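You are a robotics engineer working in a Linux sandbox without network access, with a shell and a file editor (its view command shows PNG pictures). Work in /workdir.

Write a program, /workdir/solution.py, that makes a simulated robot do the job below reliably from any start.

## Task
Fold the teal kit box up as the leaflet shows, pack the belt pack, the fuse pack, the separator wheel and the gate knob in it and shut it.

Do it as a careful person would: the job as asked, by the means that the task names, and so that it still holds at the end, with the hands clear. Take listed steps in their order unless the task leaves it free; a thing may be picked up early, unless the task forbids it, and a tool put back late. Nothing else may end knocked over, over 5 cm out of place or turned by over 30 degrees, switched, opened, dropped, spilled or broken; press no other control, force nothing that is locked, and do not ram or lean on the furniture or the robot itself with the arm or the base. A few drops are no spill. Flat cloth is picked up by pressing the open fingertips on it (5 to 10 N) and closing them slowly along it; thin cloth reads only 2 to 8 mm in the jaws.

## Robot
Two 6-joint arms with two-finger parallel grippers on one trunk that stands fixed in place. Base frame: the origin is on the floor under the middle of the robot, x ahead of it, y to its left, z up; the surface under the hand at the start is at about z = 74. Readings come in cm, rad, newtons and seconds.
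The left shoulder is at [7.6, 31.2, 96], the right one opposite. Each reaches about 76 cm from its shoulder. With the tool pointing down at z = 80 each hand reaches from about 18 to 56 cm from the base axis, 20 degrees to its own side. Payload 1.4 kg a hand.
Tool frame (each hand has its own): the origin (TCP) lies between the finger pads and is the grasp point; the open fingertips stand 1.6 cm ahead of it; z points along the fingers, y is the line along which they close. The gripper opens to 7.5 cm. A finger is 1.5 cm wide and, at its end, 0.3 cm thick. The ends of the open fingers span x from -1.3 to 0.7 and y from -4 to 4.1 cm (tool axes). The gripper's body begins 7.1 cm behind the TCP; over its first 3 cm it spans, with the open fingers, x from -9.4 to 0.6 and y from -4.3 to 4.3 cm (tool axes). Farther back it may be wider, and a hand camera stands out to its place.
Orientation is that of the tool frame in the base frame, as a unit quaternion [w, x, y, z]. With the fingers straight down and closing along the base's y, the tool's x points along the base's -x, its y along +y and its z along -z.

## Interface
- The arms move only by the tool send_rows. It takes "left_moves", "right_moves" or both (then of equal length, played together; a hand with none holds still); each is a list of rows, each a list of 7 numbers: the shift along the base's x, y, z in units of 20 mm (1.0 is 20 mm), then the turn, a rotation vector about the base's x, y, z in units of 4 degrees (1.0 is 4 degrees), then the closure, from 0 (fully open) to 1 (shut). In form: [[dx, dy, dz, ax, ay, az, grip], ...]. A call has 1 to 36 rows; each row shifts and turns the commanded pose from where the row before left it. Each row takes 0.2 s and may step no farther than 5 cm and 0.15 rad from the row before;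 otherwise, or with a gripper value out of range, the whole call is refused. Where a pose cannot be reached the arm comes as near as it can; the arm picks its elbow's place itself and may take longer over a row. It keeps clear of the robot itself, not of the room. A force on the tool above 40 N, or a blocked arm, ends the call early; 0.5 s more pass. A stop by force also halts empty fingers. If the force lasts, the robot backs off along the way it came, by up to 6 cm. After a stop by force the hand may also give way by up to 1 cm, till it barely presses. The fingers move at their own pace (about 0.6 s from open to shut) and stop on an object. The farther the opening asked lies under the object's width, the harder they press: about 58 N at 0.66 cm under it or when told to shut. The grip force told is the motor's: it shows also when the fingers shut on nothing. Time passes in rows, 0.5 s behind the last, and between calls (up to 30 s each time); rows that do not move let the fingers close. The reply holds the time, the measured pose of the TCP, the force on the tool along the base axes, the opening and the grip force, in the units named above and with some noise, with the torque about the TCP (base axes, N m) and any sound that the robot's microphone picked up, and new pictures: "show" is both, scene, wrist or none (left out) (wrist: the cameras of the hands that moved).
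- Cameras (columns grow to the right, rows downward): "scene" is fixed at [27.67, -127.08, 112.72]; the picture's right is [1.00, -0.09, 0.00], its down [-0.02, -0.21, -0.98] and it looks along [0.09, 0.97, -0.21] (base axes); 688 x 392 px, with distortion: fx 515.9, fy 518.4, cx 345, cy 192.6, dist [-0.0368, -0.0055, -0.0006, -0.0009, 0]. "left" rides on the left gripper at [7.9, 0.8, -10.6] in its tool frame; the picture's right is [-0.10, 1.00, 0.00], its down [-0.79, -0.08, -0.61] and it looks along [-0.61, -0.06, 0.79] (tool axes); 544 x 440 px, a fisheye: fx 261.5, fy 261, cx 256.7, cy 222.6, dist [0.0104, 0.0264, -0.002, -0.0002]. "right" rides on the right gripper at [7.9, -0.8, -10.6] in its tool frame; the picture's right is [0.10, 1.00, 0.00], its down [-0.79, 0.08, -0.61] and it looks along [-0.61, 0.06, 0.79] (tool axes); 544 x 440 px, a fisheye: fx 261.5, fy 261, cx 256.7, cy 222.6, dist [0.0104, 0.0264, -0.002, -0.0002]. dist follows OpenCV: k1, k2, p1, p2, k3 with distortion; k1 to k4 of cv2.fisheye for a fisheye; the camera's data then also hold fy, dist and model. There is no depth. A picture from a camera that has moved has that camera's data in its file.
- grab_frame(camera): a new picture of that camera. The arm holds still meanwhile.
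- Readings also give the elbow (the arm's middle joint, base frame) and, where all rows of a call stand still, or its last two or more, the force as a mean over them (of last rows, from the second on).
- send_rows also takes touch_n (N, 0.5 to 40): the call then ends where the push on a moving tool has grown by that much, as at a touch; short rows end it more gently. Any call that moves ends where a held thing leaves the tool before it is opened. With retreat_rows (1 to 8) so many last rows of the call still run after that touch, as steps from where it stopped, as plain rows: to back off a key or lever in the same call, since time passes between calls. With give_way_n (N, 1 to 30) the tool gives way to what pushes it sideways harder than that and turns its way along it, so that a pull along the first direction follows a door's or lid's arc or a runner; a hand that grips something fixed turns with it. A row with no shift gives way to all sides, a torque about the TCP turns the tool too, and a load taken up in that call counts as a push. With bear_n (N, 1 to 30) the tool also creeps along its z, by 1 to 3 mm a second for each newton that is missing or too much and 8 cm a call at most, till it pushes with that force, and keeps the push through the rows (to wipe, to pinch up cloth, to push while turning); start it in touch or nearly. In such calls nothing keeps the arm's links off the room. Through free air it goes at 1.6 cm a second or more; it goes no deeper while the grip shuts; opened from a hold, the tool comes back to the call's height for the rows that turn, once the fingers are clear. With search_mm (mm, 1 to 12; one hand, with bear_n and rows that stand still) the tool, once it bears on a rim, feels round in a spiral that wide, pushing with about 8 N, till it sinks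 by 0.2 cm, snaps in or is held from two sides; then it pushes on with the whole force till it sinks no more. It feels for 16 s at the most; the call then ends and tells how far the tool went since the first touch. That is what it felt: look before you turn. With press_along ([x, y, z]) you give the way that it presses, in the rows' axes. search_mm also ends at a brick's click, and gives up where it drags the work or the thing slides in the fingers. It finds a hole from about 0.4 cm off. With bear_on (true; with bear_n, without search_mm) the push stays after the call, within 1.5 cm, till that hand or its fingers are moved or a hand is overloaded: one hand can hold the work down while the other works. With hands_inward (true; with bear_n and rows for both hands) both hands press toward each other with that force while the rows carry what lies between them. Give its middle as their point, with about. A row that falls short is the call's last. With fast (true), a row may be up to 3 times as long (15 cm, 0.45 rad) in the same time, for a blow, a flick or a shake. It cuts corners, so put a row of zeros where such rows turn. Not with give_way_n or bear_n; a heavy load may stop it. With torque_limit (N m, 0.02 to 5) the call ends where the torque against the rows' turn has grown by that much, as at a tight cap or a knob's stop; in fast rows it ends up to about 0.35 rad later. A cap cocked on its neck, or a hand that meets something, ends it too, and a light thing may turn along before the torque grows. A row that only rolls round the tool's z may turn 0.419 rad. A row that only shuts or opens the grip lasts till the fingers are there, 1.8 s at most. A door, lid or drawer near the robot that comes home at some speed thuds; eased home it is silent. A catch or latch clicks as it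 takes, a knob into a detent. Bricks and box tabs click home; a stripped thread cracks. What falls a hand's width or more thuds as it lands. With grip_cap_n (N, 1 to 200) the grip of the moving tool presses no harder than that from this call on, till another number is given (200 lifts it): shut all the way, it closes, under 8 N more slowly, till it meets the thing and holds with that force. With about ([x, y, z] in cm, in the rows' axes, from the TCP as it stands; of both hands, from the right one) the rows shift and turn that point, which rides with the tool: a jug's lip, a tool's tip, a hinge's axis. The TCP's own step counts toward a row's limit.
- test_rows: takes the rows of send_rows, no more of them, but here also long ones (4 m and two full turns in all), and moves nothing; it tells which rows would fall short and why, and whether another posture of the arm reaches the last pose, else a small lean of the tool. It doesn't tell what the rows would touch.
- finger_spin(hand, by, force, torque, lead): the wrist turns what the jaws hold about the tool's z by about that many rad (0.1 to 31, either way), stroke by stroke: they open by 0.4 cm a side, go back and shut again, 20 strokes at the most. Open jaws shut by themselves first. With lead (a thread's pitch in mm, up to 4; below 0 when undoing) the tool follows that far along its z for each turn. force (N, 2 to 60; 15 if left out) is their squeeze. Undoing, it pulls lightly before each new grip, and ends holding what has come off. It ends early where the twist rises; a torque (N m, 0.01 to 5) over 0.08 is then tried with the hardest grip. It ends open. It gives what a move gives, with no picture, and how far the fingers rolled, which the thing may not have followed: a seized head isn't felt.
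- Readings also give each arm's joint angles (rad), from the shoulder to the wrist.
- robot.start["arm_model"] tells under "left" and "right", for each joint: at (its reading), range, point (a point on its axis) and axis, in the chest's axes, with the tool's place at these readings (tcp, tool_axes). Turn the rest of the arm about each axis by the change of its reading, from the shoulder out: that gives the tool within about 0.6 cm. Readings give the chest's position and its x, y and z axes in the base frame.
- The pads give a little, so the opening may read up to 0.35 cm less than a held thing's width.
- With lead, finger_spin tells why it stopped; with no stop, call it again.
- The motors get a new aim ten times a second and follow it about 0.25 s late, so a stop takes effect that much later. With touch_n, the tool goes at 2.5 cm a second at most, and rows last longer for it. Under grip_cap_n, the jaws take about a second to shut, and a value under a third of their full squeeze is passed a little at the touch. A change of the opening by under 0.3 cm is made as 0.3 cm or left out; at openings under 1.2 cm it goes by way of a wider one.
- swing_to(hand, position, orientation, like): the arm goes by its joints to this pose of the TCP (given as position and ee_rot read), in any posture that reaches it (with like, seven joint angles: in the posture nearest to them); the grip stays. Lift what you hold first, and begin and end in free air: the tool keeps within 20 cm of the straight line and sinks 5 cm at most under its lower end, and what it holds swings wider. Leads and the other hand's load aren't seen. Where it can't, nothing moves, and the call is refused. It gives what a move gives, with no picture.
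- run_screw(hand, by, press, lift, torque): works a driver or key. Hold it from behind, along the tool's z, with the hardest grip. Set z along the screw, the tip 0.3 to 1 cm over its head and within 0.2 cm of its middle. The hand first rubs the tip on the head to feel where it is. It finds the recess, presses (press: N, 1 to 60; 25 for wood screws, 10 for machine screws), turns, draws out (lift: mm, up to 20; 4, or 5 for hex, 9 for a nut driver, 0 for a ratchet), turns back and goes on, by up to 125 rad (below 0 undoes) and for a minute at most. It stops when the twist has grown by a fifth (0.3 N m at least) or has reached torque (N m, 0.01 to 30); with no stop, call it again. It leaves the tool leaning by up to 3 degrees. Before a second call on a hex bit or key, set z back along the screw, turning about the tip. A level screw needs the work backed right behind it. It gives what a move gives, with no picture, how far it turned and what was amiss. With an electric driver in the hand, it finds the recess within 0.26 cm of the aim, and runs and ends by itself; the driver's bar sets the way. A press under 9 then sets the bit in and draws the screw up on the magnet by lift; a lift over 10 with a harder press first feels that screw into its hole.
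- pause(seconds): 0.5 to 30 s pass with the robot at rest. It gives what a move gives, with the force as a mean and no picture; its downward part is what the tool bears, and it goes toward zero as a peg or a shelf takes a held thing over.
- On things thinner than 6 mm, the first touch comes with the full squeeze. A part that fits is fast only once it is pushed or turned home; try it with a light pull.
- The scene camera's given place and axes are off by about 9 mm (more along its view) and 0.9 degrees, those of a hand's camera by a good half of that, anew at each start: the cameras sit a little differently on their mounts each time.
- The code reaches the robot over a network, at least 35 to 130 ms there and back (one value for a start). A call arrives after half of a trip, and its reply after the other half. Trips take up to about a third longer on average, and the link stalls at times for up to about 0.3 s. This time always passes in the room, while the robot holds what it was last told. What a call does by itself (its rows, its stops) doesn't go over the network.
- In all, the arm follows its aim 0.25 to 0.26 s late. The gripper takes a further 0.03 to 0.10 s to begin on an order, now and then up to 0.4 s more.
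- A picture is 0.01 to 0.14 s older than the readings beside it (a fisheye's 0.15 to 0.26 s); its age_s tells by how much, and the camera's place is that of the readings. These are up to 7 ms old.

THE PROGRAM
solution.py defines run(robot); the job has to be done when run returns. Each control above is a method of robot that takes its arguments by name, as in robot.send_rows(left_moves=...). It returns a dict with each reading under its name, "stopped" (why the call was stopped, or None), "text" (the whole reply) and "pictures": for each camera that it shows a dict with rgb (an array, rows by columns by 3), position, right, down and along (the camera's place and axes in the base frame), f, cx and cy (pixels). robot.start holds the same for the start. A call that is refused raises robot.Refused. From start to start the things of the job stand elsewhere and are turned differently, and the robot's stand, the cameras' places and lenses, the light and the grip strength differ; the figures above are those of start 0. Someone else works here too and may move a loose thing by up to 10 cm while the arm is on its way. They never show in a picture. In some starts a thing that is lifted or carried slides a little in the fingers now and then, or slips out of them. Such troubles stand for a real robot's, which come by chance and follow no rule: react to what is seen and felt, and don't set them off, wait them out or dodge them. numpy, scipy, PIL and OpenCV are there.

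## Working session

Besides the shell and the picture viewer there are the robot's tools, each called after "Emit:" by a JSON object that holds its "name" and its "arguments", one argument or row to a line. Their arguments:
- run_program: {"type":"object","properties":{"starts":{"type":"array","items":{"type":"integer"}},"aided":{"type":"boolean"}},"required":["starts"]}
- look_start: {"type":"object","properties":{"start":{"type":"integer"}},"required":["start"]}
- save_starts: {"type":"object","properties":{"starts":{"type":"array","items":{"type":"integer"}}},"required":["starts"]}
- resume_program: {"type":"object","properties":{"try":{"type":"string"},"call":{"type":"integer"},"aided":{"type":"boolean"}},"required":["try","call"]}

Start 0 reads:
time_s: 0.0
left_position: [31.81, 53.25, 95.1]
left_ee_rot: [0.001, -0.003, 1.0, 0.006]
left_force: [-1.6, -0.2, -0.5]
left_ft_torque: [0.01, 0.02, -0.02]
left_grip_width: 7.51
left_finger_force: 0.1
left_joint angles: [-0.654, 0.419, 0.0, 1.429, 1.283, 1.58, -0.646]
left_elbow: [16.11, 37.79, 120.11]
right_position: [36.25, -15.64, 95.21]
right_ee_rot: [0.002, -0.003, 1.0, 0.004]
right_force: [-0.2, -0.1, 0.6]
right_ft_torque: [0.01, -0.02, 0.03]
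right_grip_width: 7.51
right_finger_force: 0.1
right_joint angles: [0.391, 0.396, 0.0, 1.457, 1.281, 1.564, 0.382]
right_elbow: [17.3, -25.4, 120.4]
chest position: [0.01, 0.01, 95.99]
chest axes: [[1.0, -0.0004, 0.0], [0.0004, 1.0, 0.0], [0.0, 0.0, 1.0]]
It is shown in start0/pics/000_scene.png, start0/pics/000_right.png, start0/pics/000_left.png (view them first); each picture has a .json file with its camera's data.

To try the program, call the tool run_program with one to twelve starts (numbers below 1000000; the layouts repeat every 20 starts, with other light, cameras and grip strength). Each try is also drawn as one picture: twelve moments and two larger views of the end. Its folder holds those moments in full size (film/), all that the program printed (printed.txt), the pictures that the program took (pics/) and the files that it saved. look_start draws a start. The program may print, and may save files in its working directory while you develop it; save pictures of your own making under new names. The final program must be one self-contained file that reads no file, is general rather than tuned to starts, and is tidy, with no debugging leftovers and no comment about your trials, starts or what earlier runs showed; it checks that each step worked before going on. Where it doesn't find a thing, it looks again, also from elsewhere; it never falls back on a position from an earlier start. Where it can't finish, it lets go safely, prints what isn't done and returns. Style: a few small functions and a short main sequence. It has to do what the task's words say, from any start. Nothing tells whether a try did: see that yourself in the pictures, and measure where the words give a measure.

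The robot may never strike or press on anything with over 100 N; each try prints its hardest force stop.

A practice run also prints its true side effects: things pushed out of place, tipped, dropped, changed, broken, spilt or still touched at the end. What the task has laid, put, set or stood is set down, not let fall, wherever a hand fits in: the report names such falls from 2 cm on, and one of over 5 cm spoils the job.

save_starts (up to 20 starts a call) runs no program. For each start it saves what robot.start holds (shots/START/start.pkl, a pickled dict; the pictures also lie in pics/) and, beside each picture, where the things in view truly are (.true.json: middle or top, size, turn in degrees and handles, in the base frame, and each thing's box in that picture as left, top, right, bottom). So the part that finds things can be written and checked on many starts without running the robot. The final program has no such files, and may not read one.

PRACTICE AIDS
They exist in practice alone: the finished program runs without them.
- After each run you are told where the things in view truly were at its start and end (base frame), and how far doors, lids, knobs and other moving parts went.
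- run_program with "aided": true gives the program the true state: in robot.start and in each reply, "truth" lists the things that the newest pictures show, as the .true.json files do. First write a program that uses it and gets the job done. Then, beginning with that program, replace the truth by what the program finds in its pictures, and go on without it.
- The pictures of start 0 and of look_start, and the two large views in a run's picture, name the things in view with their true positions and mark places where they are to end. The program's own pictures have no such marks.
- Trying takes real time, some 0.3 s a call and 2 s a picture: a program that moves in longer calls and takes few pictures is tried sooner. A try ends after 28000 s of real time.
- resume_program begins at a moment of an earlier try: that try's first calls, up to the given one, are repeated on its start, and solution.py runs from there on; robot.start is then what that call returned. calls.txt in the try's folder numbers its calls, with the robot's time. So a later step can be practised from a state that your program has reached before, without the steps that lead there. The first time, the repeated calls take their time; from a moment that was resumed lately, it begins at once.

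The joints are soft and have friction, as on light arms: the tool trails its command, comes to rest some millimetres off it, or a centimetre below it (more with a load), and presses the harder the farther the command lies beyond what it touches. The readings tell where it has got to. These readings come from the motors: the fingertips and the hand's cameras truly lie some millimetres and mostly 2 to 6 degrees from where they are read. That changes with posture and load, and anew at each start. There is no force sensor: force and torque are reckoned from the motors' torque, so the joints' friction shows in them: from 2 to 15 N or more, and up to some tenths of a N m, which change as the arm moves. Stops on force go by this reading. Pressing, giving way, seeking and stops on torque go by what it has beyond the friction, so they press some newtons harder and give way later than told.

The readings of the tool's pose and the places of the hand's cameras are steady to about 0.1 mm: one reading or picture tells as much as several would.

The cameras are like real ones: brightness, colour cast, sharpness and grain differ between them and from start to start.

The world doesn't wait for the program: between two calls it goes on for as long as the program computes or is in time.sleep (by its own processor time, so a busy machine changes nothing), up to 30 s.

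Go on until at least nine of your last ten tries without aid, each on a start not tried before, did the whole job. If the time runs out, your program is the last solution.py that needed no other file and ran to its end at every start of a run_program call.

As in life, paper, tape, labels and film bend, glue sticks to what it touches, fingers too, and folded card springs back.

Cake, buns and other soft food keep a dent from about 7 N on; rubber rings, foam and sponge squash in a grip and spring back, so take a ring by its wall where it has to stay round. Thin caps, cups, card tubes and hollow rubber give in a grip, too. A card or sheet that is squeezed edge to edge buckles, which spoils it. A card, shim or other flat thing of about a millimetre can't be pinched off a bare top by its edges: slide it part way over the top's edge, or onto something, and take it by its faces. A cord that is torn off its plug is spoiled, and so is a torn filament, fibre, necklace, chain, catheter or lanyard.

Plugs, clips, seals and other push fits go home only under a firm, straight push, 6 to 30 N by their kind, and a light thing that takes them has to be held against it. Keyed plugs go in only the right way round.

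```bash
cd /workdir; ls -laR . | head -50; cat start0/pics/*.json; nproc; free -g; python3 -c "import numpy, scipy, cv2; print(numpy.__version__, scipy.__version__, cv2.__version__)"
```

```text
.:
total 16
drwxr-xr-x  4 agent agent 4096 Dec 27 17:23 .
drwxr-xr-x 22 root  root  4096 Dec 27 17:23 ..
drwxr-xr-x  2 agent agent 4096 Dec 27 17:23 pics
drwxr-xr-x  3 agent agent 4096 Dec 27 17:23 start0

./pics:
total 8
drwxr-xr-x 2 agent agent 4096 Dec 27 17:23 .
drwxr-xr-x 4 agent agent 4096 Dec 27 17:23 ..

./start0:
total 12
drwxr-xr-x 3 agent agent 4096 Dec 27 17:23 .
drwxr-xr-x 4 agent agent 4096 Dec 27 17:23 ..
drwxr-xr-x 2 agent agent 4096 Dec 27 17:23 pics

./start0/pics:
total 1032
drwxr-xr-x 2 agent agent   4096 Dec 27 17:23 .
drwxr-xr-x 3 agent agent   4096 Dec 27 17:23 ..
-rw-r--r-- 1 agent agent    271 Jan  1  1970 000_left.json
-rw-r--r-- 1 agent agent 325464 Jan  1  1970 000_left.png
-rw-r--r-- 1 agent agent    272 Jan  1  1970 000_right.json
-rw-r--r-- 1 agent agent 307653 Jan  1  1970 000_right.png
-rw-r--r-- 1 agent agent    276 Jan  1  1970 000_scene.json
-rw-r--r-- 1 agent agent 395678 Jan  1  1970 000_scene.png
{"position": [23.87, 53.92, 105.75], "right": [0.0911, 0.9958, 0.0117], "down": [0.7851, -0.079, 0.6143], "along": [0.6126, -0.0468, -0.789], "f": 261.5, "cx": 256.7, "cy": 222.6, "fy": 261.0, "dist": [0.0104, 0.0264, -0.002, -0.0002], "model": "fisheye", "age_s": 0.219}{"position": [28.36, -16.6, 105.81], "right": [-0.1039, 0.9946, 0.0079], "down": [0.7837, 0.0769, 0.6164], "along": [0.6125, 0.0702, -0.7874], "f": 261.5, "cx": 256.7, "cy": 222.6, "fy": 261.0, "dist": [0.0104, 0.0264, -0.002, -0.0002], "model": "fisheye", "age_s": 0.176}{"position": [27.67, -127.08, 112.72], "right": [0.9961, -0.0882, 0.0], "down": [-0.0185, -0.2091, -0.9777], "along":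 [0.0862, 0.9739, -0.21], "f": 515.9, "cx": 345.0, "cy": 192.6, "fy": 518.4, "dist": [-0.0368, -0.0055, -0.0006, -0.0009, 0], "model": "radial", "age_s": 0.04}2
               total        used        free      shared  buff/cache   available
Mem:               3           0           3           0           0           3
Swap:              0           0           0
2.3.5 1.16.1 4.12.0
```

View /workdir/start0/pics/000_scene.png

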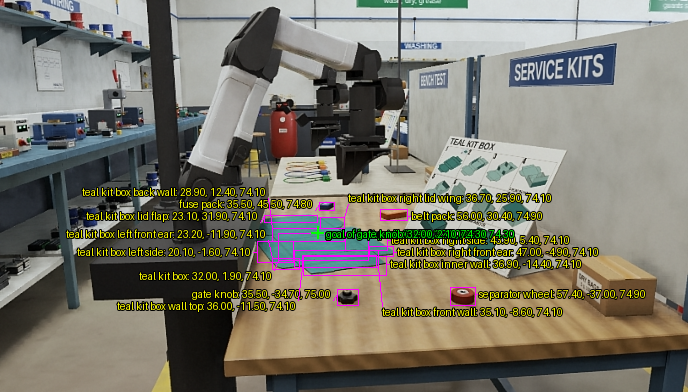

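View /workdir/start0/pics/000_right.png

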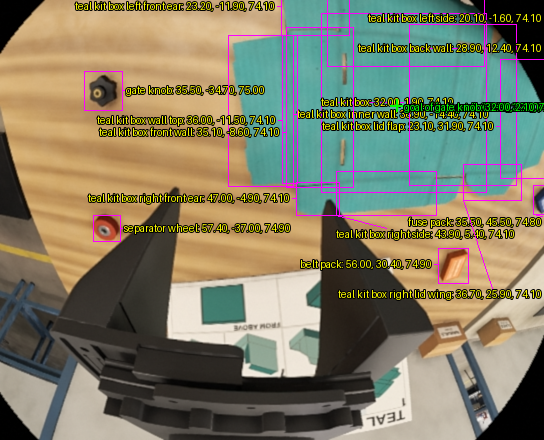

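View /workdir/start0/pics/000_left.png

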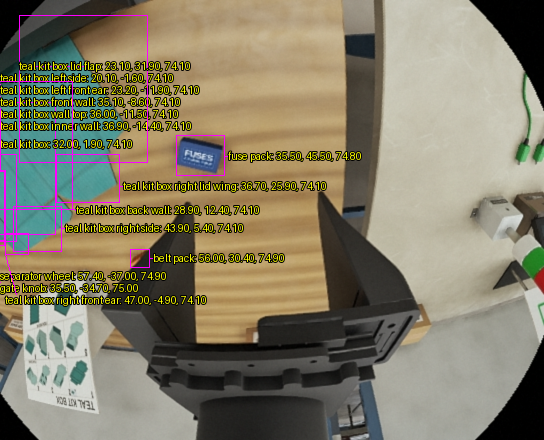

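Emit:
{"name": "save_starts", "arguments": {
  "starts": [0,1,2,3,4,5,6,7,8,9,10,11,12,13,14,15,16,17,18,19]
}}

```text
shots/0: start.pkl, pics/000_scene.true.json, pics/000_right.true.json, pics/000_left.true.json
shots/1: start.pkl, pics/000_scene.true.json, pics/000_right.true.json, pics/000_left.true.json
shots/2: start.pkl, pics/000_scene.true.json, pics/000_right.true.json, pics/000_left.true.json
shots/3: start.pkl, pics/000_scene.true.json, pics/000_right.true.json, pics/000_left.true.json
shots/4: start.pkl, pics/000_scene.true.json, pics/000_right.true.json, pics/000_left.true.json
shots/5: start.pkl, pics/000_scene.true.json, pics/000_right.true.json, pics/000_left.true.json
shots/6: start.pkl, pics/000_scene.true.json, pics/000_right.true.json, pics/000_left.true.json
shots/7: start.pkl, pics/000_scene.true.json, pics/000_right.true.json, pics/000_left.true.json
shots/8: start.pkl, pics/000_scene.true.json, pics/000_right.true.json, pics/000_left.true.json
shots/9: start.pkl, pics/000_scene.true.json, pics/000_right.true.json, pics/000_left.true.json
shots/10: start.pkl, pics/000_scene.true.json, pics/000_right.true.json, pics/000_left.true.json
shots/11: start.pkl, pics/000_scene.true.json, pics/000_right.true.json, pics/000_left.true.json
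shots/12: start.pkl, pics/000_scene.true.json, pics/000_right.true.json, pics/000_left.true.json
shots/13: start.pkl, pics/000_scene.true.json, pics/000_right.true.json, pics/000_left.true.json
shots/14: start.pkl, pics/000_scene.true.json, pics/000_right.true.json, pics/000_left.true.json
shots/15: start.pkl, pics/000_scene.true.json, pics/000_right.true.json, pics/000_left.true.json
shots/16: start.pkl, pics/000_scene.true.json, pics/000_right.true.json, pics/000_left.true.json
shots/17: start.pkl, pics/000_scene.true.json, pics/000_right.true.json, pics/000_left.true.json
shots/18: start.pkl, pics/000_scene.true.json, pics/000_right.true.json, pics/000_left.true.json
shots/19: start.pkl, pics/000_scene.true.json, pics/000_right.true.json, pics/000_left.true.json
```

```bash
cd /workdir; ls -R shots/0; cat shots/0/pics/000_scene.true.json; python3 -c "
import pickle
s=pickle.load(open('shots/0/start.pkl','rb'))
for k,v in s.items():
    if k!='pictures': print(k, ':', v)
print({k:(v.keys()) for k,v in s['pictures'].items()})
"
```

```text
shots/0:
pics
start.pkl

shots/0/pics:
000_left.json
000_left.png
000_left.true.json
000_right.json
000_right.png
000_right.true.json
000_scene.json
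000_scene.png
000_scene.true.json
{"time_s": 0.0, "things": [{"name": "teal kit box", "centre": [32.0, 1.9, 74.1], "size": [19.3, 16.3, 0.3], "yaw": 17.0, "tilt": 0, "foot_top_z": [74.0, 74.3], "box": [278, 233, 368, 260]}, {"name": "belt pack", "centre": [56.0, 30.4, 74.9], "size": [7.5, 4.5, 1.8], "yaw": 25.0, "tilt": 0, "foot_top_z": [74.0, 75.8], "box": [380, 209, 407, 220]}, {"name": "teal kit box inside", "top": [32.0, 2.1, 74.3], "size": [16.6, 12.6], "yaw": 17.0}, {"name": "fuse pack", "centre": [35.5, 45.5, 74.8], "size": [5.5, 3.5, 1.7], "yaw": 66.0, "tilt": 0, "foot_top_z": [74.0, 75.7], "box": [319, 202, 334, 210]}, {"name": "separator wheel", "centre": [57.4, -37.0, 74.9], "size": [4.4, 4.4, 1.8], "yaw": -140.0, "tilt": 0, "foot_top_z": [74.0, 75.8], "box": [450, 287, 475, 305]}, {"name": "gate knob", "centre": [35.5, -34.7, 75.0], "size": [4.0, 4.0, 2.0], "yaw": -30.0, "tilt": 0, "foot_top_z": [74.0, 76.0], "box": [337, 289, 358, 305]}, {"name": "teal kit box inner wall", "centre": [36.9, -14.4, 74.1], "handles": [[37.4, -16.3, 74.1]], "moves": "turns", "axis": [-0.96, -0.28, 0.0], "pivot": [36.1, -11.8, 74.1], "now": -0.0, "shut_open": [90.0, 0.0], "box": [303, 256, 386, 275]}, {"name": "teal kit box wall top", "centre": [36.0, -11.5, 74.1], "moves": "turns", "axis": [-0.96, -0.28, 0.0], "pivot": [35.9, -11.2, 74.1], "now": -0.0, "shut_open": [90.0, 0.0], "box": [302, 255, 376, 267]}, {"name": "teal kit box front wall", "centre": [35.1, -8.6, 74.1], "moves": "turns", "axis": [-0.96, -0.28, 0.0], "pivot": [34.3, -5.9, 74.1], "now": -0.0, "shut_open": [90.0, 0.0], "box": [294, 250, 378, 267]}, {"name": "teal kit box left front ear", "centre": [23.2, -11.9, 74.1], "handles": [[24.9, -13.8, 74.1]], "moves": "turns", "axis": [-0.96, -0.28, 0.0], "pivot": [22.3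, -9.1, 74.1], "now": -0.0, "shut_open": [90.0, 0.0], "box": [272, 258, 299, 269]}, {"name": "teal kit box right front ear", "centre": [47.0, -4.9, 74.1], "handles": [[47.2, -7.2, 74.1]], "moves": "turns", "axis": [-0.96, -0.28, 0.0], "pivot": [46.2, -2.0, 74.1], "now": -0.0, "shut_open": [90.0, 0.0], "box": [369, 246, 393, 256]}, {"name": "teal kit box left side", "centre": [20.1, -1.6, 74.1], "moves": "turns", "axis": [-0.28, 0.96, 0.0], "pivot": [22.8, -0.8, 74.1], "now": 0.0, "shut_open": [90.0, 0.0], "box": [257, 241, 293, 262]}, {"name": "teal kit box right side", "centre": [43.9, 5.4, 74.1], "moves": "turns", "axis": [0.28, -0.96, 0.0], "pivot": [41.3, 4.6, 74.1], "now": 0.0, "shut_open": [90.0, 0.0], "box": [345, 232, 387, 250]}, {"name": "teal kit box lid flap", "centre": [23.1, 31.9, 74.1], "handles": [[22.7, 33.4, 74.1]], "moves": "turns", "axis": [0.96, 0.28, 0.0], "pivot": [23.8, 29.7, 74.1], "now": 0.0, "shut_open": [90.0, 0.0], "box": [264, 215, 317, 222]}, {"name": "teal kit box right lid wing", "centre": [36.7, 25.9, 74.1], "handles": [[38.1, 27.7, 74.1]], "moves": "turns", "axis": [0.28, -0.96, 0.0], "pivot": [34.8, 25.0, 74.1], "now": 0.0, "shut_open": [90.0, 0.0], "box": [320, 217, 344, 228]}, {"name": "teal kit box back wall", "centre": [28.9, 12.4, 74.1], "moves": "turns", "axis": [0.96, 0.28, 0.0], "pivot": [29.7, 9.7, 74.1], "now": -0.0, "shut_open": [90.0, 0.0], "box": [272, 228, 344, 241]}]}stopped : None
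text : time_s: 0.0
left_position: [31.81, 53.25, 95.1]
left_ee_rot: [0.001, -0.003, 1.0, 0.006]
left_force: [-1.6, -0.2, -0.5]
left_ft_torque: [0.01, 0.02, -0.02]
left_grip_width: 7.51
left_finger_force: 0.1
left_joint angles: [-0.654, 0.419, 0.0, 1.429, 1.283, 1.58, -0.646]
left_elbow: [16.11, 37.79, 120.11]
right_position: [36.25, -15.64, 95.21]
right_ee_rot: [0.002, -0.003, 1.0, 0.004]
right_force: [-0.2, -0.1, 0.6]
right_ft_torque: [0.01, -0.02, 0.03]
right_grip_width: 7.51
right_finger_force: 0.1
right_joint angles: [0.391, 0.396, 0.0, 1.457, 1.281, 1.564, 0.382]
right_elbow: [17.3, -25.4, 120.4]
chest position: [0.01, 0.01, 95.99]
chest axes: [[1.0, -0.0004, 0.0], [0.0004, 1.0, 0.0], [0.0, 0.0, 1.0]]
time_s : 0.0
left_position : [31.81, 53.25, 95.1]
left_ee_rot : [0.001, -0.003, 1.0, 0.006]
left_force : [-1.6, -0.2, -0.5]
left_ft_torque : [0.01, 0.02, -0.02]
left_grip_width : 7.51
left_finger_force : 0.1
left_joint angles : [-0.654, 0.419, 0.0, 1.429, 1.283, 1.58, -0.646]
left_elbow : [16.11, 37.79, 120.11]
right_position : [36.25, -15.64, 95.21]
right_ee_rot : [0.002, -0.003, 1.0, 0.004]
right_force : [-0.2, -0.1, 0.6]
right_ft_torque : [0.01, -0.02, 0.03]
right_grip_width : 7.51
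right_finger_force : 0.1
right_joint angles : [0.391, 0.396, 0.0, 1.457, 1.281, 1.564, 0.382]
right_elbow : [17.3, -25.4, 120.4]
chest position : [0.01, 0.01, 95.99]
chest axes : [[1.0, -0.0004, 0.0], [0.0004, 1.0, 0.0], [0.0, 0.0, 1.0]]
arm_model : {'left': {'at': [-0.65397, 0.41958, 0.0, 1.43012, 1.28334, 1.57865, -0.64612], 'range': [[-2.58309, 3.01942], [-1.53589, 2.05949], [0.0, 0.0], [0.03491, 3.05433], [-1.53589, 1.53589], [0.03491, 3.10669], [-2.05949, 2.05949]], 'point': [[6.0, 30.0, -4.09], [7.59, 31.21, 0.0], [7.59, 31.21, 0.0], [16.13, 37.76, 24.11], [36.13, 53.09, 23.13], [39.31, 55.53, 15.77], [36.19, 53.17, 12.2]], 'axis': [[0.0, 0.0, -1.0], [-0.6083, 0.7937, 0.0], [0.0, 0.0, 0.0], [-0.6083, 0.7937, 0.0], [-0.6083, 0.7937, 0.0], [0.7937, 0.6083, 0.0084], [-0.0019, -0.0114, 0.9999]], 'slides': [False, False, False, False, False, False, False], 'tcp': [31.81, 53.28, -0.9], 'tool_axes': [[-1.0, -0.0078, -0.002], [-0.0078, 0.9999, 0.0114], [0.0019, 0.0114, -0.9999]]}, 'right': {'at': [0.39026, 0.39671, 0.0, 1.45822, 1.28055, 1.56382, 0.38258], 'range': [[-2.58309, 3.01942], [-1.53589, 2.05949], [0.0, 0.0], [0.03491, 3.05433], [-1.53589, 1.53589], [0.03491, 3.10669], [-2.05949, 2.05949]], 'point': [[6.0, -30.0, -4.09], [7.85, -29.24, 0.0], [7.85, -29.24, 0.0], [17.28, -25.36, 24.35], [40.59, -15.77, 23.25], [44.28, -14.25, 15.87], [40.64, -15.72, 12.32]], 'axis': [[0.0, 0.0, 1.0], [-0.3804, 0.9248, 0.0], [0.0, 0.0, 0.0], [-0.3804, 0.9248, 0.0], [-0.3804, 0.9248, 0.0], [-0.9248, -0.3804, -0.0062], [0.0031, 0.0088, -1.0]], 'slides': [False, False, False, False, False, False, False], 'tcp': [36.28, -15.64, -0.8], 'tool_axes': [[-1.0, -0.0077, -0.0031], [-0.0077, 0.9999, 0.0087], [0.0031, 0.0088, -1.0]]}}
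{'scene': dict_keys(['position', 'right', 'down', 'along', 'f', 'cx', 'cy', 'fy', 'dist', 'model', 'age_s', 'rgb']), 'right': dict_keys(['position', 'right', 'down', 'along', 'f', 'cx', 'cy', 'fy', 'dist', 'model', 'age_s', 'rgb']), 'left': dict_keys(['position', 'right', 'down', 'along', 'f', 'cx', 'cy', 'fy', 'dist', 'model', 'age_s', 'rgb'])}
```

```bash
cd /workdir; python3 -c "
import json
for s in range(20):
    d={}
    for c in ['scene','left','right']:
        for t in json.load(open(f'shots/{s}/pics/000_{c}.true.json'))['things']:
            d[t['name']]=t
    b=d['teal kit box']
    print(s, b['centre'], b['size'], b['yaw'], 'inside', d['teal kit box inside']['size'], [ (n,d[n]['centre'][:2],d[n]['size'],d[n]['yaw']) for n in d if 'kit box' not in n])
    print('    ', [n[13:] for n in d if 'kit box' in n])
"
python3 -c "
import cv2
im=cv2.imread('shots/0/pics/000_scene.png')
cv2.imwrite('pics/a.png', cv2.resize(im[120:260,420:580],None,fx=6,fy=6,interpolation=cv2.INTER_CUBIC))
im=cv2.imread('shots/0/pics/000_right.png')
cv2.imwrite('pics/b.png', cv2.resize(im,None,fx=2,fy=2,interpolation=cv2.INTER_CUBIC))
"
```

```text
0 [32.0, 1.9, 74.1] [19.3, 16.3, 0.3] 17.0 inside [16.6, 12.6] [('belt pack', [56.0, 30.4], [7.5, 4.5, 1.8], 25.0), ('fuse pack', [35.5, 45.5], [5.5, 3.5, 1.7], 66.0), ('separator wheel', [57.4, -37.0], [4.4, 4.4, 1.8], -140.0), ('gate knob', [35.5, -34.7], [4.0, 4.0, 2.0], -30.0)]
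     ['', 'inside', 'inner wall', 'wall top', 'front wall', 'left front ear', 'right front ear', 'left side', 'right side', 'lid flap', 'right lid wing', 'back wall']
1 [36.7, 0.5, 74.1] [19.3, 16.3, 0.3] 12.0 inside [16.6, 12.6] [('belt pack', [51.7, 30.5], [7.5, 4.5, 1.8], 69.0), ('fuse pack', [39.8, 43.1], [5.5, 3.5, 1.7], 15.0), ('separator wheel', [57.7, -29.0], [4.4, 4.4, 1.8], 6.0), ('gate knob', [45.0, -29.5], [4.0, 4.0, 2.0], -50.0)]
     ['', 'inside', 'lid', 'left front ear', 'front wall', 'wall top', 'back wall', 'inner wall', 'right lid wing', 'lid flap', 'left side', 'left lid wing']
2 [35.8, -1.5, 74.1] [19.3, 16.3, 0.3] -3.0 inside [16.6, 12.6] [('belt pack', [41.7, 39.2], [7.5, 4.5, 1.8], 58.0), ('fuse pack', [33.6, 51.9], [5.5, 3.5, 1.7], 39.0), ('separator wheel', [38.2, -34.1], [4.4, 4.4, 1.8], 90.0), ('gate knob', [55.0, -11.4], [4.0, 4.0, 2.0], -49.0)]
     ['', 'inside', 'lid', 'lid flap', 'right lid wing', 'left lid wing', 'back wall', 'left front ear', 'left side', 'right back ear', 'left back ear', 'front wall']
3 [35.6, -0.3, 74.1] [19.3, 16.3, 0.3] 27.0 inside [16.6, 12.6] [('belt pack', [46.9, 33.4], [7.5, 4.5, 1.8], -13.0), ('fuse pack', [35.1, 34.2], [5.5, 3.5, 1.7], 138.0), ('separator wheel', [45.6, -25.7], [4.4, 4.4, 1.8], 168.0), ('gate knob', [46.0, -36.8], [4.0, 4.0, 2.0], -47.0)]
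     ['', 'inside', 'back wall', 'lid', 'right back ear', 'right lid wing', 'left front ear', 'left back ear', 'left lid wing', 'lid flap', 'left side', 'right side']
4 [33.3, -13.9, 74.1] [19.3, 16.3, 0.3] -15.0 inside [16.6, 12.6] [('belt pack', [60.4, 22.3], [7.5, 4.5, 1.8], 111.0), ('fuse pack', [32.4, 26.3], [5.5, 3.5, 1.7], -98.0), ('separator wheel', [61.7, -35.4], [4.4, 4.4, 1.8], 74.0), ('gate knob', [22.6, -47.1], [4.0, 4.0, 2.0], 166.0)]
     ['', 'inside', 'left back ear', 'left lid wing', 'back wall', 'front wall', 'wall top', 'lid', 'inner wall', 'left side', 'right front ear', 'left front ear']
5 [46.4, -11.5, 74.1] [19.3, 16.3, 0.3] 38.0 inside [16.6, 12.6] [('belt pack', [57.7, 38.9], [7.5, 4.5, 1.8], 67.0), ('fuse pack', [62.5, 17.1], [5.5, 3.5, 1.7], 37.0), ('separator wheel', [62.2, -45.1], [4.4, 4.4, 1.8], 90.0), ('gate knob', [35.7, -42.0], [4.0, 4.0, 2.0], -61.0)]
     ['', 'inside', 'left lid wing', 'left side', 'lid', 'lid flap', 'left back ear', 'left front ear', 'back wall', 'right lid wing', 'front wall', 'wall top']
6 [44.1, -11.1, 74.1] [19.3, 16.3, 0.3] -16.0 inside [16.6, 12.6] [('belt pack', [49.7, 37.3], [7.5, 4.5, 1.8], 18.0), ('fuse pack', [29.3, 30.2], [5.5, 3.5, 1.7], 83.0), ('separator wheel', [40.9, -40.5], [4.4, 4.4, 1.8], 130.0), ('gate knob', [61.0, -35.8], [4.0, 4.0, 2.0], 84.0)]
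     ['', 'inside', 'left lid wing', 'left back ear', 'left side', 'lid', 'back wall', 'lid flap', 'inner wall', 'left front ear', 'right lid wing', 'wall top']
7 [33.8, -2.8, 74.1] [19.3, 16.3, 0.3] 13.0 inside [16.6, 12.6] [('belt pack', [61.7, 39.8], [7.5, 4.5, 1.8], -46.0), ('fuse pack', [41.7, 32.3], [5.5, 3.5, 1.7], -117.0), ('separator wheel', [29.7, -37.4], [4.4, 4.4, 1.8], 55.0), ('gate knob', [45.6, -39.8], [4.0, 4.0, 2.0], 88.0)]
     ['', 'inside', 'back wall', 'lid', 'front wall', 'wall top', 'left front ear', 'right lid wing', 'inner wall', 'right back ear', 'left lid wing', 'left side']
8 [38.4, -5.7, 74.1] [19.3, 16.3, 0.3] -29.0 inside [16.6, 12.6] [('belt pack', [60.4, 36.0], [7.5, 4.5, 1.8], -36.0), ('fuse pack', [26.3, 33.5], [5.5, 3.5, 1.7], -52.0), ('separator wheel', [54.7, -33.8], [4.4, 4.4, 1.8], -30.0), ('gate knob', [33.2, -31.9], [4.0, 4.0, 2.0], 153.0)]
     ['', 'inside', 'left back ear', 'front wall', 'wall top', 'inner wall', 'left side', 'left lid wing', 'left front ear', 'back wall', 'lid', 'right front ear']
9 [38.0, -16.5, 74.1] [19.3, 16.3, 0.3] -13.0 inside [16.6, 12.6] [('belt pack', [48.9, 34.6], [7.5, 4.5, 1.8], 18.0), ('fuse pack', [53.9, 21.5], [5.5, 3.5, 1.7], -39.0), ('separator wheel', [52.8, -37.4], [4.4, 4.4, 1.8], 161.0), ('gate knob', [45.6, -39.3], [4.0, 4.0, 2.0], 97.0)]
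     ['', 'inside', 'left lid wing', 'lid', 'left back ear', 'lid flap', 'left side', 'back wall', 'left front ear', 'front wall', 'wall top', 'inner wall']
10 [47.8, 1.0, 74.1] [19.3, 16.3, 0.3] 16.0 inside [16.6, 12.6] [('belt pack', [67.3, 29.4], [7.5, 4.5, 1.8], 149.0), ('fuse pack', [45.1, 40.4], [5.5, 3.5, 1.7], 40.0), ('separator wheel', [40.0, -41.3], [4.4, 4.4, 1.8], -16.0), ('gate knob', [46.2, -29.6], [4.0, 4.0, 2.0], -157.0)]
     ['', 'inside', 'left front ear', 'left side', 'lid flap', 'front wall', 'left back ear', 'wall top', 'inner wall', 'lid', 'back wall', 'left lid wing']
11 [35.7, -9.3, 74.1] [19.3, 16.3, 0.3] 33.0 inside [16.6, 12.6] [('belt pack', [51.6, 26.7], [7.5, 4.5, 1.8], -54.0), ('fuse pack', [41.0, 25.2], [5.5, 3.5, 1.7], -150.0), ('separator wheel', [51.6, -45.5], [4.4, 4.4, 1.8], -73.0), ('gate knob', [26.5, -46.7], [4.0, 4.0, 2.0], 159.0)]
     ['', 'inside', 'right lid wing', 'right back ear', 'lid', 'back wall', 'left front ear', 'lid flap', 'right side', 'left lid wing', 'left side', 'left back ear']
12 [45.2, -8.7, 74.1] [19.3, 16.3, 0.3] -13.0 inside [16.6, 12.6] [('belt pack', [60.1, 34.1], [7.5, 4.5, 1.8], 98.0), ('fuse pack', [40.5, 32.1], [5.5, 3.5, 1.7], 124.0), ('separator wheel', [51.0, -43.0], [4.4, 4.4, 1.8], -112.0), ('gate knob', [56.8, -30.3], [4.0, 4.0, 2.0], -96.0)]
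     ['', 'inside', 'left back ear', 'left front ear', 'left side', 'left lid wing', 'front wall', 'wall top', 'inner wall', 'back wall', 'lid', 'right front ear']
13 [45.7, -13.4, 74.1] [19.3, 16.3, 0.3] -7.0 inside [16.6, 12.6] [('belt pack', [53.9, 39.2], [7.5, 4.5, 1.8], 177.0), ('fuse pack', [31.6, 28.5], [5.5, 3.5, 1.7], -73.0), ('separator wheel', [66.3, -24.2], [4.4, 4.4, 1.8], 10.0), ('gate knob', [46.6, -40.8], [4.0, 4.0, 2.0], -144.0)]
     ['', 'inside', 'left front ear', 'left side', 'left back ear', 'front wall', 'left lid wing', 'wall top', 'inner wall', 'back wall', 'lid', 'right front ear']
14 [37.0, -19.0, 74.1] [19.3, 16.3, 0.3] -12.0 inside [16.6, 12.6] [('belt pack', [66.3, 28.4], [7.5, 4.5, 1.8], -168.0), ('fuse pack', [42.2, 19.5], [5.5, 3.5, 1.7], 172.0), ('separator wheel', [44.0, -53.6], [4.4, 4.4, 1.8], -158.0), ('gate knob', [51.5, -41.0], [4.0, 4.0, 2.0], -3.0)]
     ['', 'inside', 'left lid wing', 'wall top', 'inner wall', 'front wall', 'left back ear', 'right front ear', 'lid', 'left front ear', 'back wall', 'lid flap']
15 [39.1, -5.3, 74.1] [19.3, 16.3, 0.3] 9.0 inside [16.6, 12.6] [('belt pack', [62.1, 26.2], [7.5, 4.5, 1.8], 84.0), ('fuse pack', [62.2, 13.4], [5.5, 3.5, 1.7], -69.0), ('separator wheel', [47.6, -34.2], [4.4, 4.4, 1.8], -48.0), ('gate knob', [38.2, -47.0], [4.0, 4.0, 2.0], 85.0)]
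     ['', 'inside', 'left front ear', 'left side', 'front wall', 'wall top', 'inner wall', 'left back ear', 'lid flap', 'back wall', 'right front ear', 'right side']
16 [41.7, -8.7, 74.1] [19.3, 16.3, 0.3] -18.0 inside [16.6, 12.6] [('belt pack', [38.4, 37.9], [7.5, 4.5, 1.8], 15.0), ('fuse pack', [57.1, 29.4], [5.5, 3.5, 1.7], -69.0), ('separator wheel', [40.5, -38.4], [4.4, 4.4, 1.8], -151.0), ('gate knob', [58.2, -43.9], [4.0, 4.0, 2.0], 20.0)]
     ['', 'inside', 'front wall', 'wall top', 'inner wall', 'left front ear', 'left side', 'right front ear', 'right side', 'back wall', 'left back ear', 'right back ear']
17 [35.7, -16.3, 74.1] [19.3, 16.3, 0.3] 5.0 inside [16.6, 12.6] [('belt pack', [42.7, 33.4], [7.5, 4.5, 1.8], 20.0), ('fuse pack', [66.4, 20.5], [5.5, 3.5, 1.7], 78.0), ('separator wheel', [39.2, -44.7], [4.4, 4.4, 1.8], -132.0), ('gate knob', [46.6, -42.4], [4.0, 4.0, 2.0], 64.0)]
     ['', 'inside', 'front wall', 'wall top', 'inner wall', 'left front ear', 'left side', 'right front ear', 'right side', 'back wall', 'left back ear', 'right back ear']
18 [33.5, -0.5, 74.1] [19.3, 16.3, 0.3] -16.0 inside [16.6, 12.6] [('belt pack', [52.2, 43.9], [7.5, 4.5, 1.8], 70.0), ('fuse pack', [32.3, 43.9], [5.5, 3.5, 1.7], -49.0), ('separator wheel', [44.5, -38.2], [4.4, 4.4, 1.8], 119.0), ('gate knob', [47.8, -25.9], [4.0, 4.0, 2.0], 160.0)]
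     ['', 'inside', 'front wall', 'wall top', 'left lid wing', 'lid', 'inner wall', 'right front ear', 'lid flap', 'back wall', 'left back ear', 'left front ear']
19 [38.2, -8.0, 74.1] [19.3, 16.3, 0.3] 26.0 inside [16.6, 12.6] [('belt pack', [63.0, 31.0], [7.5, 4.5, 1.8], 126.0), ('fuse pack', [40.2, 31.7], [5.5, 3.5, 1.7], 153.0), ('separator wheel', [60.5, -23.9], [4.4, 4.4, 1.8], 66.0), ('gate knob', [27.9, -30.9], [4.0, 4.0, 2.0], 90.0)]
     ['', 'inside', 'right lid wing', 'lid', 'lid flap', 'right back ear', 'back wall', 'left side', 'left front ear', 'left lid wing', 'front wall', 'left back ear']
```

View /workdir/pics/a.png

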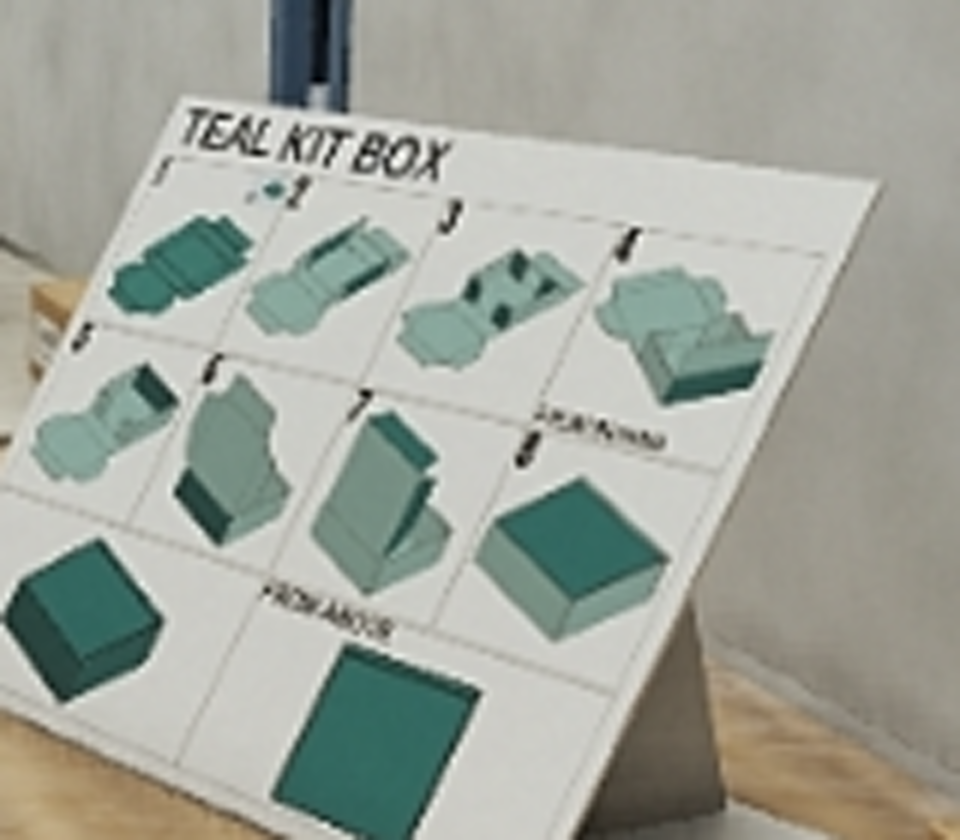

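View /workdir/pics/b.png

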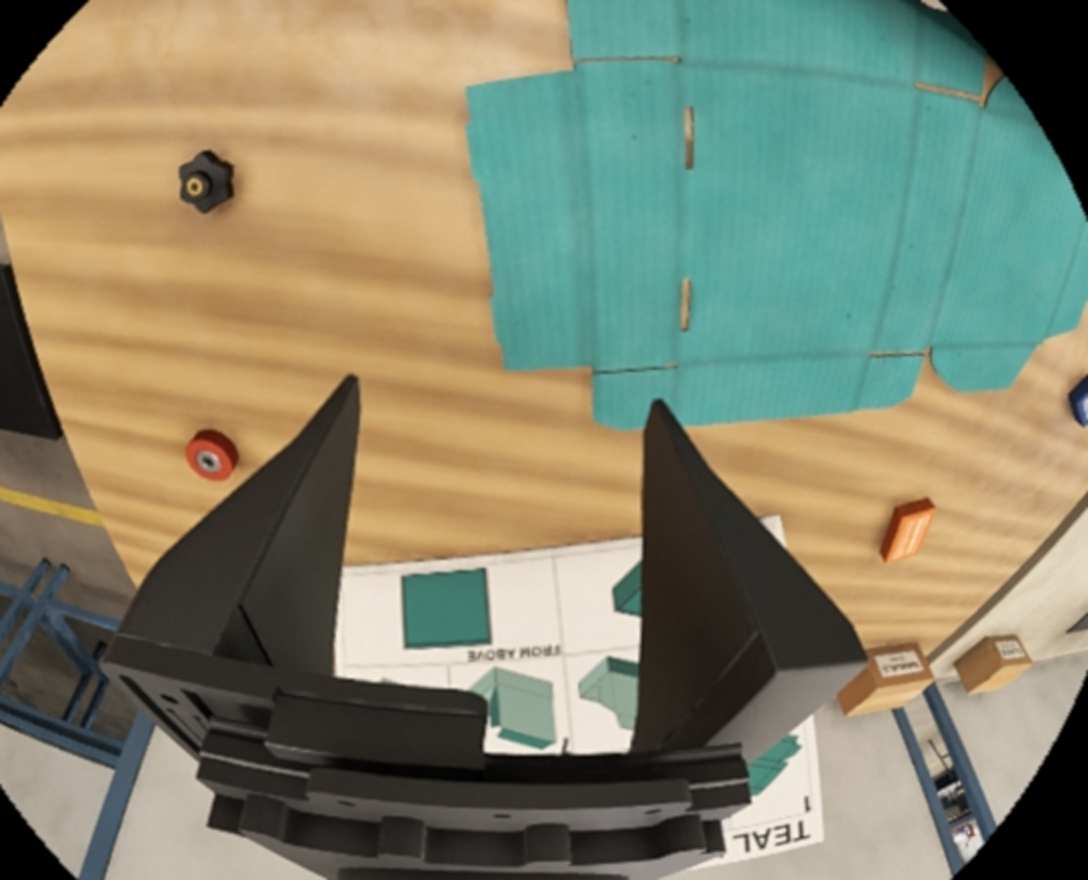

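```bash
cd /workdir; python3 -c "
import cv2, numpy as np
ims=[cv2.imread(f'shots/{s}/pics/000_scene.png') for s in range(20)]
print([i.shape for i in ims])
ims=[cv2.resize(i,(480,274)) for i in ims]
cv2.imwrite('pics/a.png', np.vstack([np.hstack(ims[r*4:r*4+4]) for r in range(5)]))
ims=[cv2.imread(f'shots/{s}/pics/000_right.png') for s in range(20)]
print([i.shape for i in ims])
ims=[cv2.resize(i,(380,308)) for i in ims]
cv2.imwrite('pics/b.png', np.vstack([np.hstack(ims[r*5:r*5+5]) for r in range(4)]))
"
python3 -c "
import pickle
for s in range(20):
    d=pickle.load(open(f'/workdir/shots/{s}/start.pkl','rb'))
    print(s,d['left_position'],d['right_position'],d['chest position'],d['pictures']['scene']['position'],d['pictures']['scene']['f'],d['pictures']['left']['f'],d['pictures']['right']['f'])
"
```

```text
[(392, 688, 3), (392, 688, 3), (392, 688, 3), (392, 688, 3), (392, 688, 3), (392, 688, 3), (392, 688, 3), (392, 688, 3), (392, 688, 3), (392, 688, 3), (392, 688, 3), (392, 688, 3), (392, 688, 3), (392, 688, 3), (392, 688, 3), (392, 688, 3), (392, 688, 3), (392, 688, 3), (392, 688, 3), (392, 688, 3)]
[(440, 544, 3), (440, 544, 3), (440, 544, 3), (440, 544, 3), (440, 544, 3), (440, 544, 3), (440, 544, 3), (440, 544, 3), (440, 544, 3), (440, 544, 3), (440, 544, 3), (440, 544, 3), (440, 544, 3), (440, 544, 3), (440, 544, 3), (440, 544, 3), (440, 544, 3), (440, 544, 3), (440, 544, 3), (440, 544, 3)]
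0 [31.81, 53.25, 95.1] [36.25, -15.64, 95.21] [0.01, 0.01, 95.99] [  27.67 -127.08  112.72] 515.9 261.5 261.5
1 [33.88, 20.32, 95.19] [31.5, -11.0, 95.2] [0.03, -0.0, 96.0] [ 19.66 -76.32 120.45] 515.9 261.5 261.5
2 [37.44, 22.55, 95.19] [26.93, -5.53, 100.86] [-0.01, -0.0, 96.01] [ 21.53 -81.78 107.53] 515.9 261.5 261.5
3 [30.88, 13.29, 98.3] [29.71, -15.19, 101.66] [0.0, -0.0, 95.99] [  3.57  79.88 107.59] 515.9 261.5 261.5
4 [27.31, 3.18, 95.16] [30.57, -25.01, 97.81] [-0.02, -0.01, 96.0] [   6.74 -129.18  140.45] 515.9 261.5 261.5
5 [27.24, 3.53, 95.18] [33.19, -21.47, 95.16] [-0.0, 0.01, 96.0] [ 55.89  89.6  111.34] 463.2 261.5 261.5
6 [31.18, 11.78, 95.21] [23.83, -48.93, 97.14] [0.01, -0.0, 96.0] [ 34.17  86.99 115.89] 459.3 261.5 261.5
7 [30.9, 13.1, 97.34] [30.78, -12.93, 98.72] [0.02, 0.0, 96.01] [ 16.79 -93.19 111.99] 515.9 261.5 261.5
8 [31.82, 10.06, 97.38] [29.69, -15.31, 98.53] [0.01, -0.02, 96.0] [ 20.55 -91.24 108.17] 515.9 261.5 261.5
9 [32.33, 8.57, 95.2] [28.49, -17.48, 99.29] [0.0, -0.01, 96.02] [ 25.03 -87.87 112.57] 479.9 261.5 261.5
10 [32.55, 52.51, 94.86] [30.82, -12.86, 98.5] [0.0, 0.02, 96.0] [-17.72 104.55 141.6 ] 515.9 261.5 261.5
11 [32.48, 7.9, 95.21] [29.27, -26.59, 100.02] [0.0, -0.01, 96.01] [ 44.88  76.66 121.61] 503.8 261.5 261.5
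12 [26.71, 6.43, 98.46] [29.44, -15.63, 101.13] [0.02, -0.0, 96.0] [ 36.99  84.5  117.22] 474.8 261.5 261.5
13 [26.76, 5.5, 95.18] [34.0, -20.08, 95.18] [-0.0, -0.01, 96.0] [  -3.88 -118.34  125.22] 515.9 261.5 261.5
14 [27.25, 3.25, 95.21] [34.97, -34.1, 95.18] [0.01, -0.01, 96.0] [   7.41 -103.29  110.61] 515.9 261.5 261.5
15 [28.39, 42.18, 100.72] [29.54, -15.54, 97.34] [0.01, -0.01, 95.99] [ 22.86 -96.24 115.97] 482.0 261.5 261.5
16 [27.83, 43.7, 99.16] [35.4, -17.52, 95.18] [0.01, 0.01, 96.01] [ -5.02 -81.59 120.42] 515.9 261.5 261.5
17 [29.4, 40.34, 94.97] [35.32, -22.89, 95.18] [0.0, -0.0, 96.02] [  8.57  73.11 127.54] 473.7 261.5 261.5
18 [33.22, 21.74, 95.18] [32.15, -9.38, 95.2] [0.01, 0.01, 96.0] [ 37.57 -86.64 118.38] 515.9 261.5 261.5
19 [36.3, 16.09, 95.19] [29.1, -16.42, 101.26] [0.0, 0.02, 96.01] [  9.13 -83.59 118.2 ] 515.9 261.5 261.5
```

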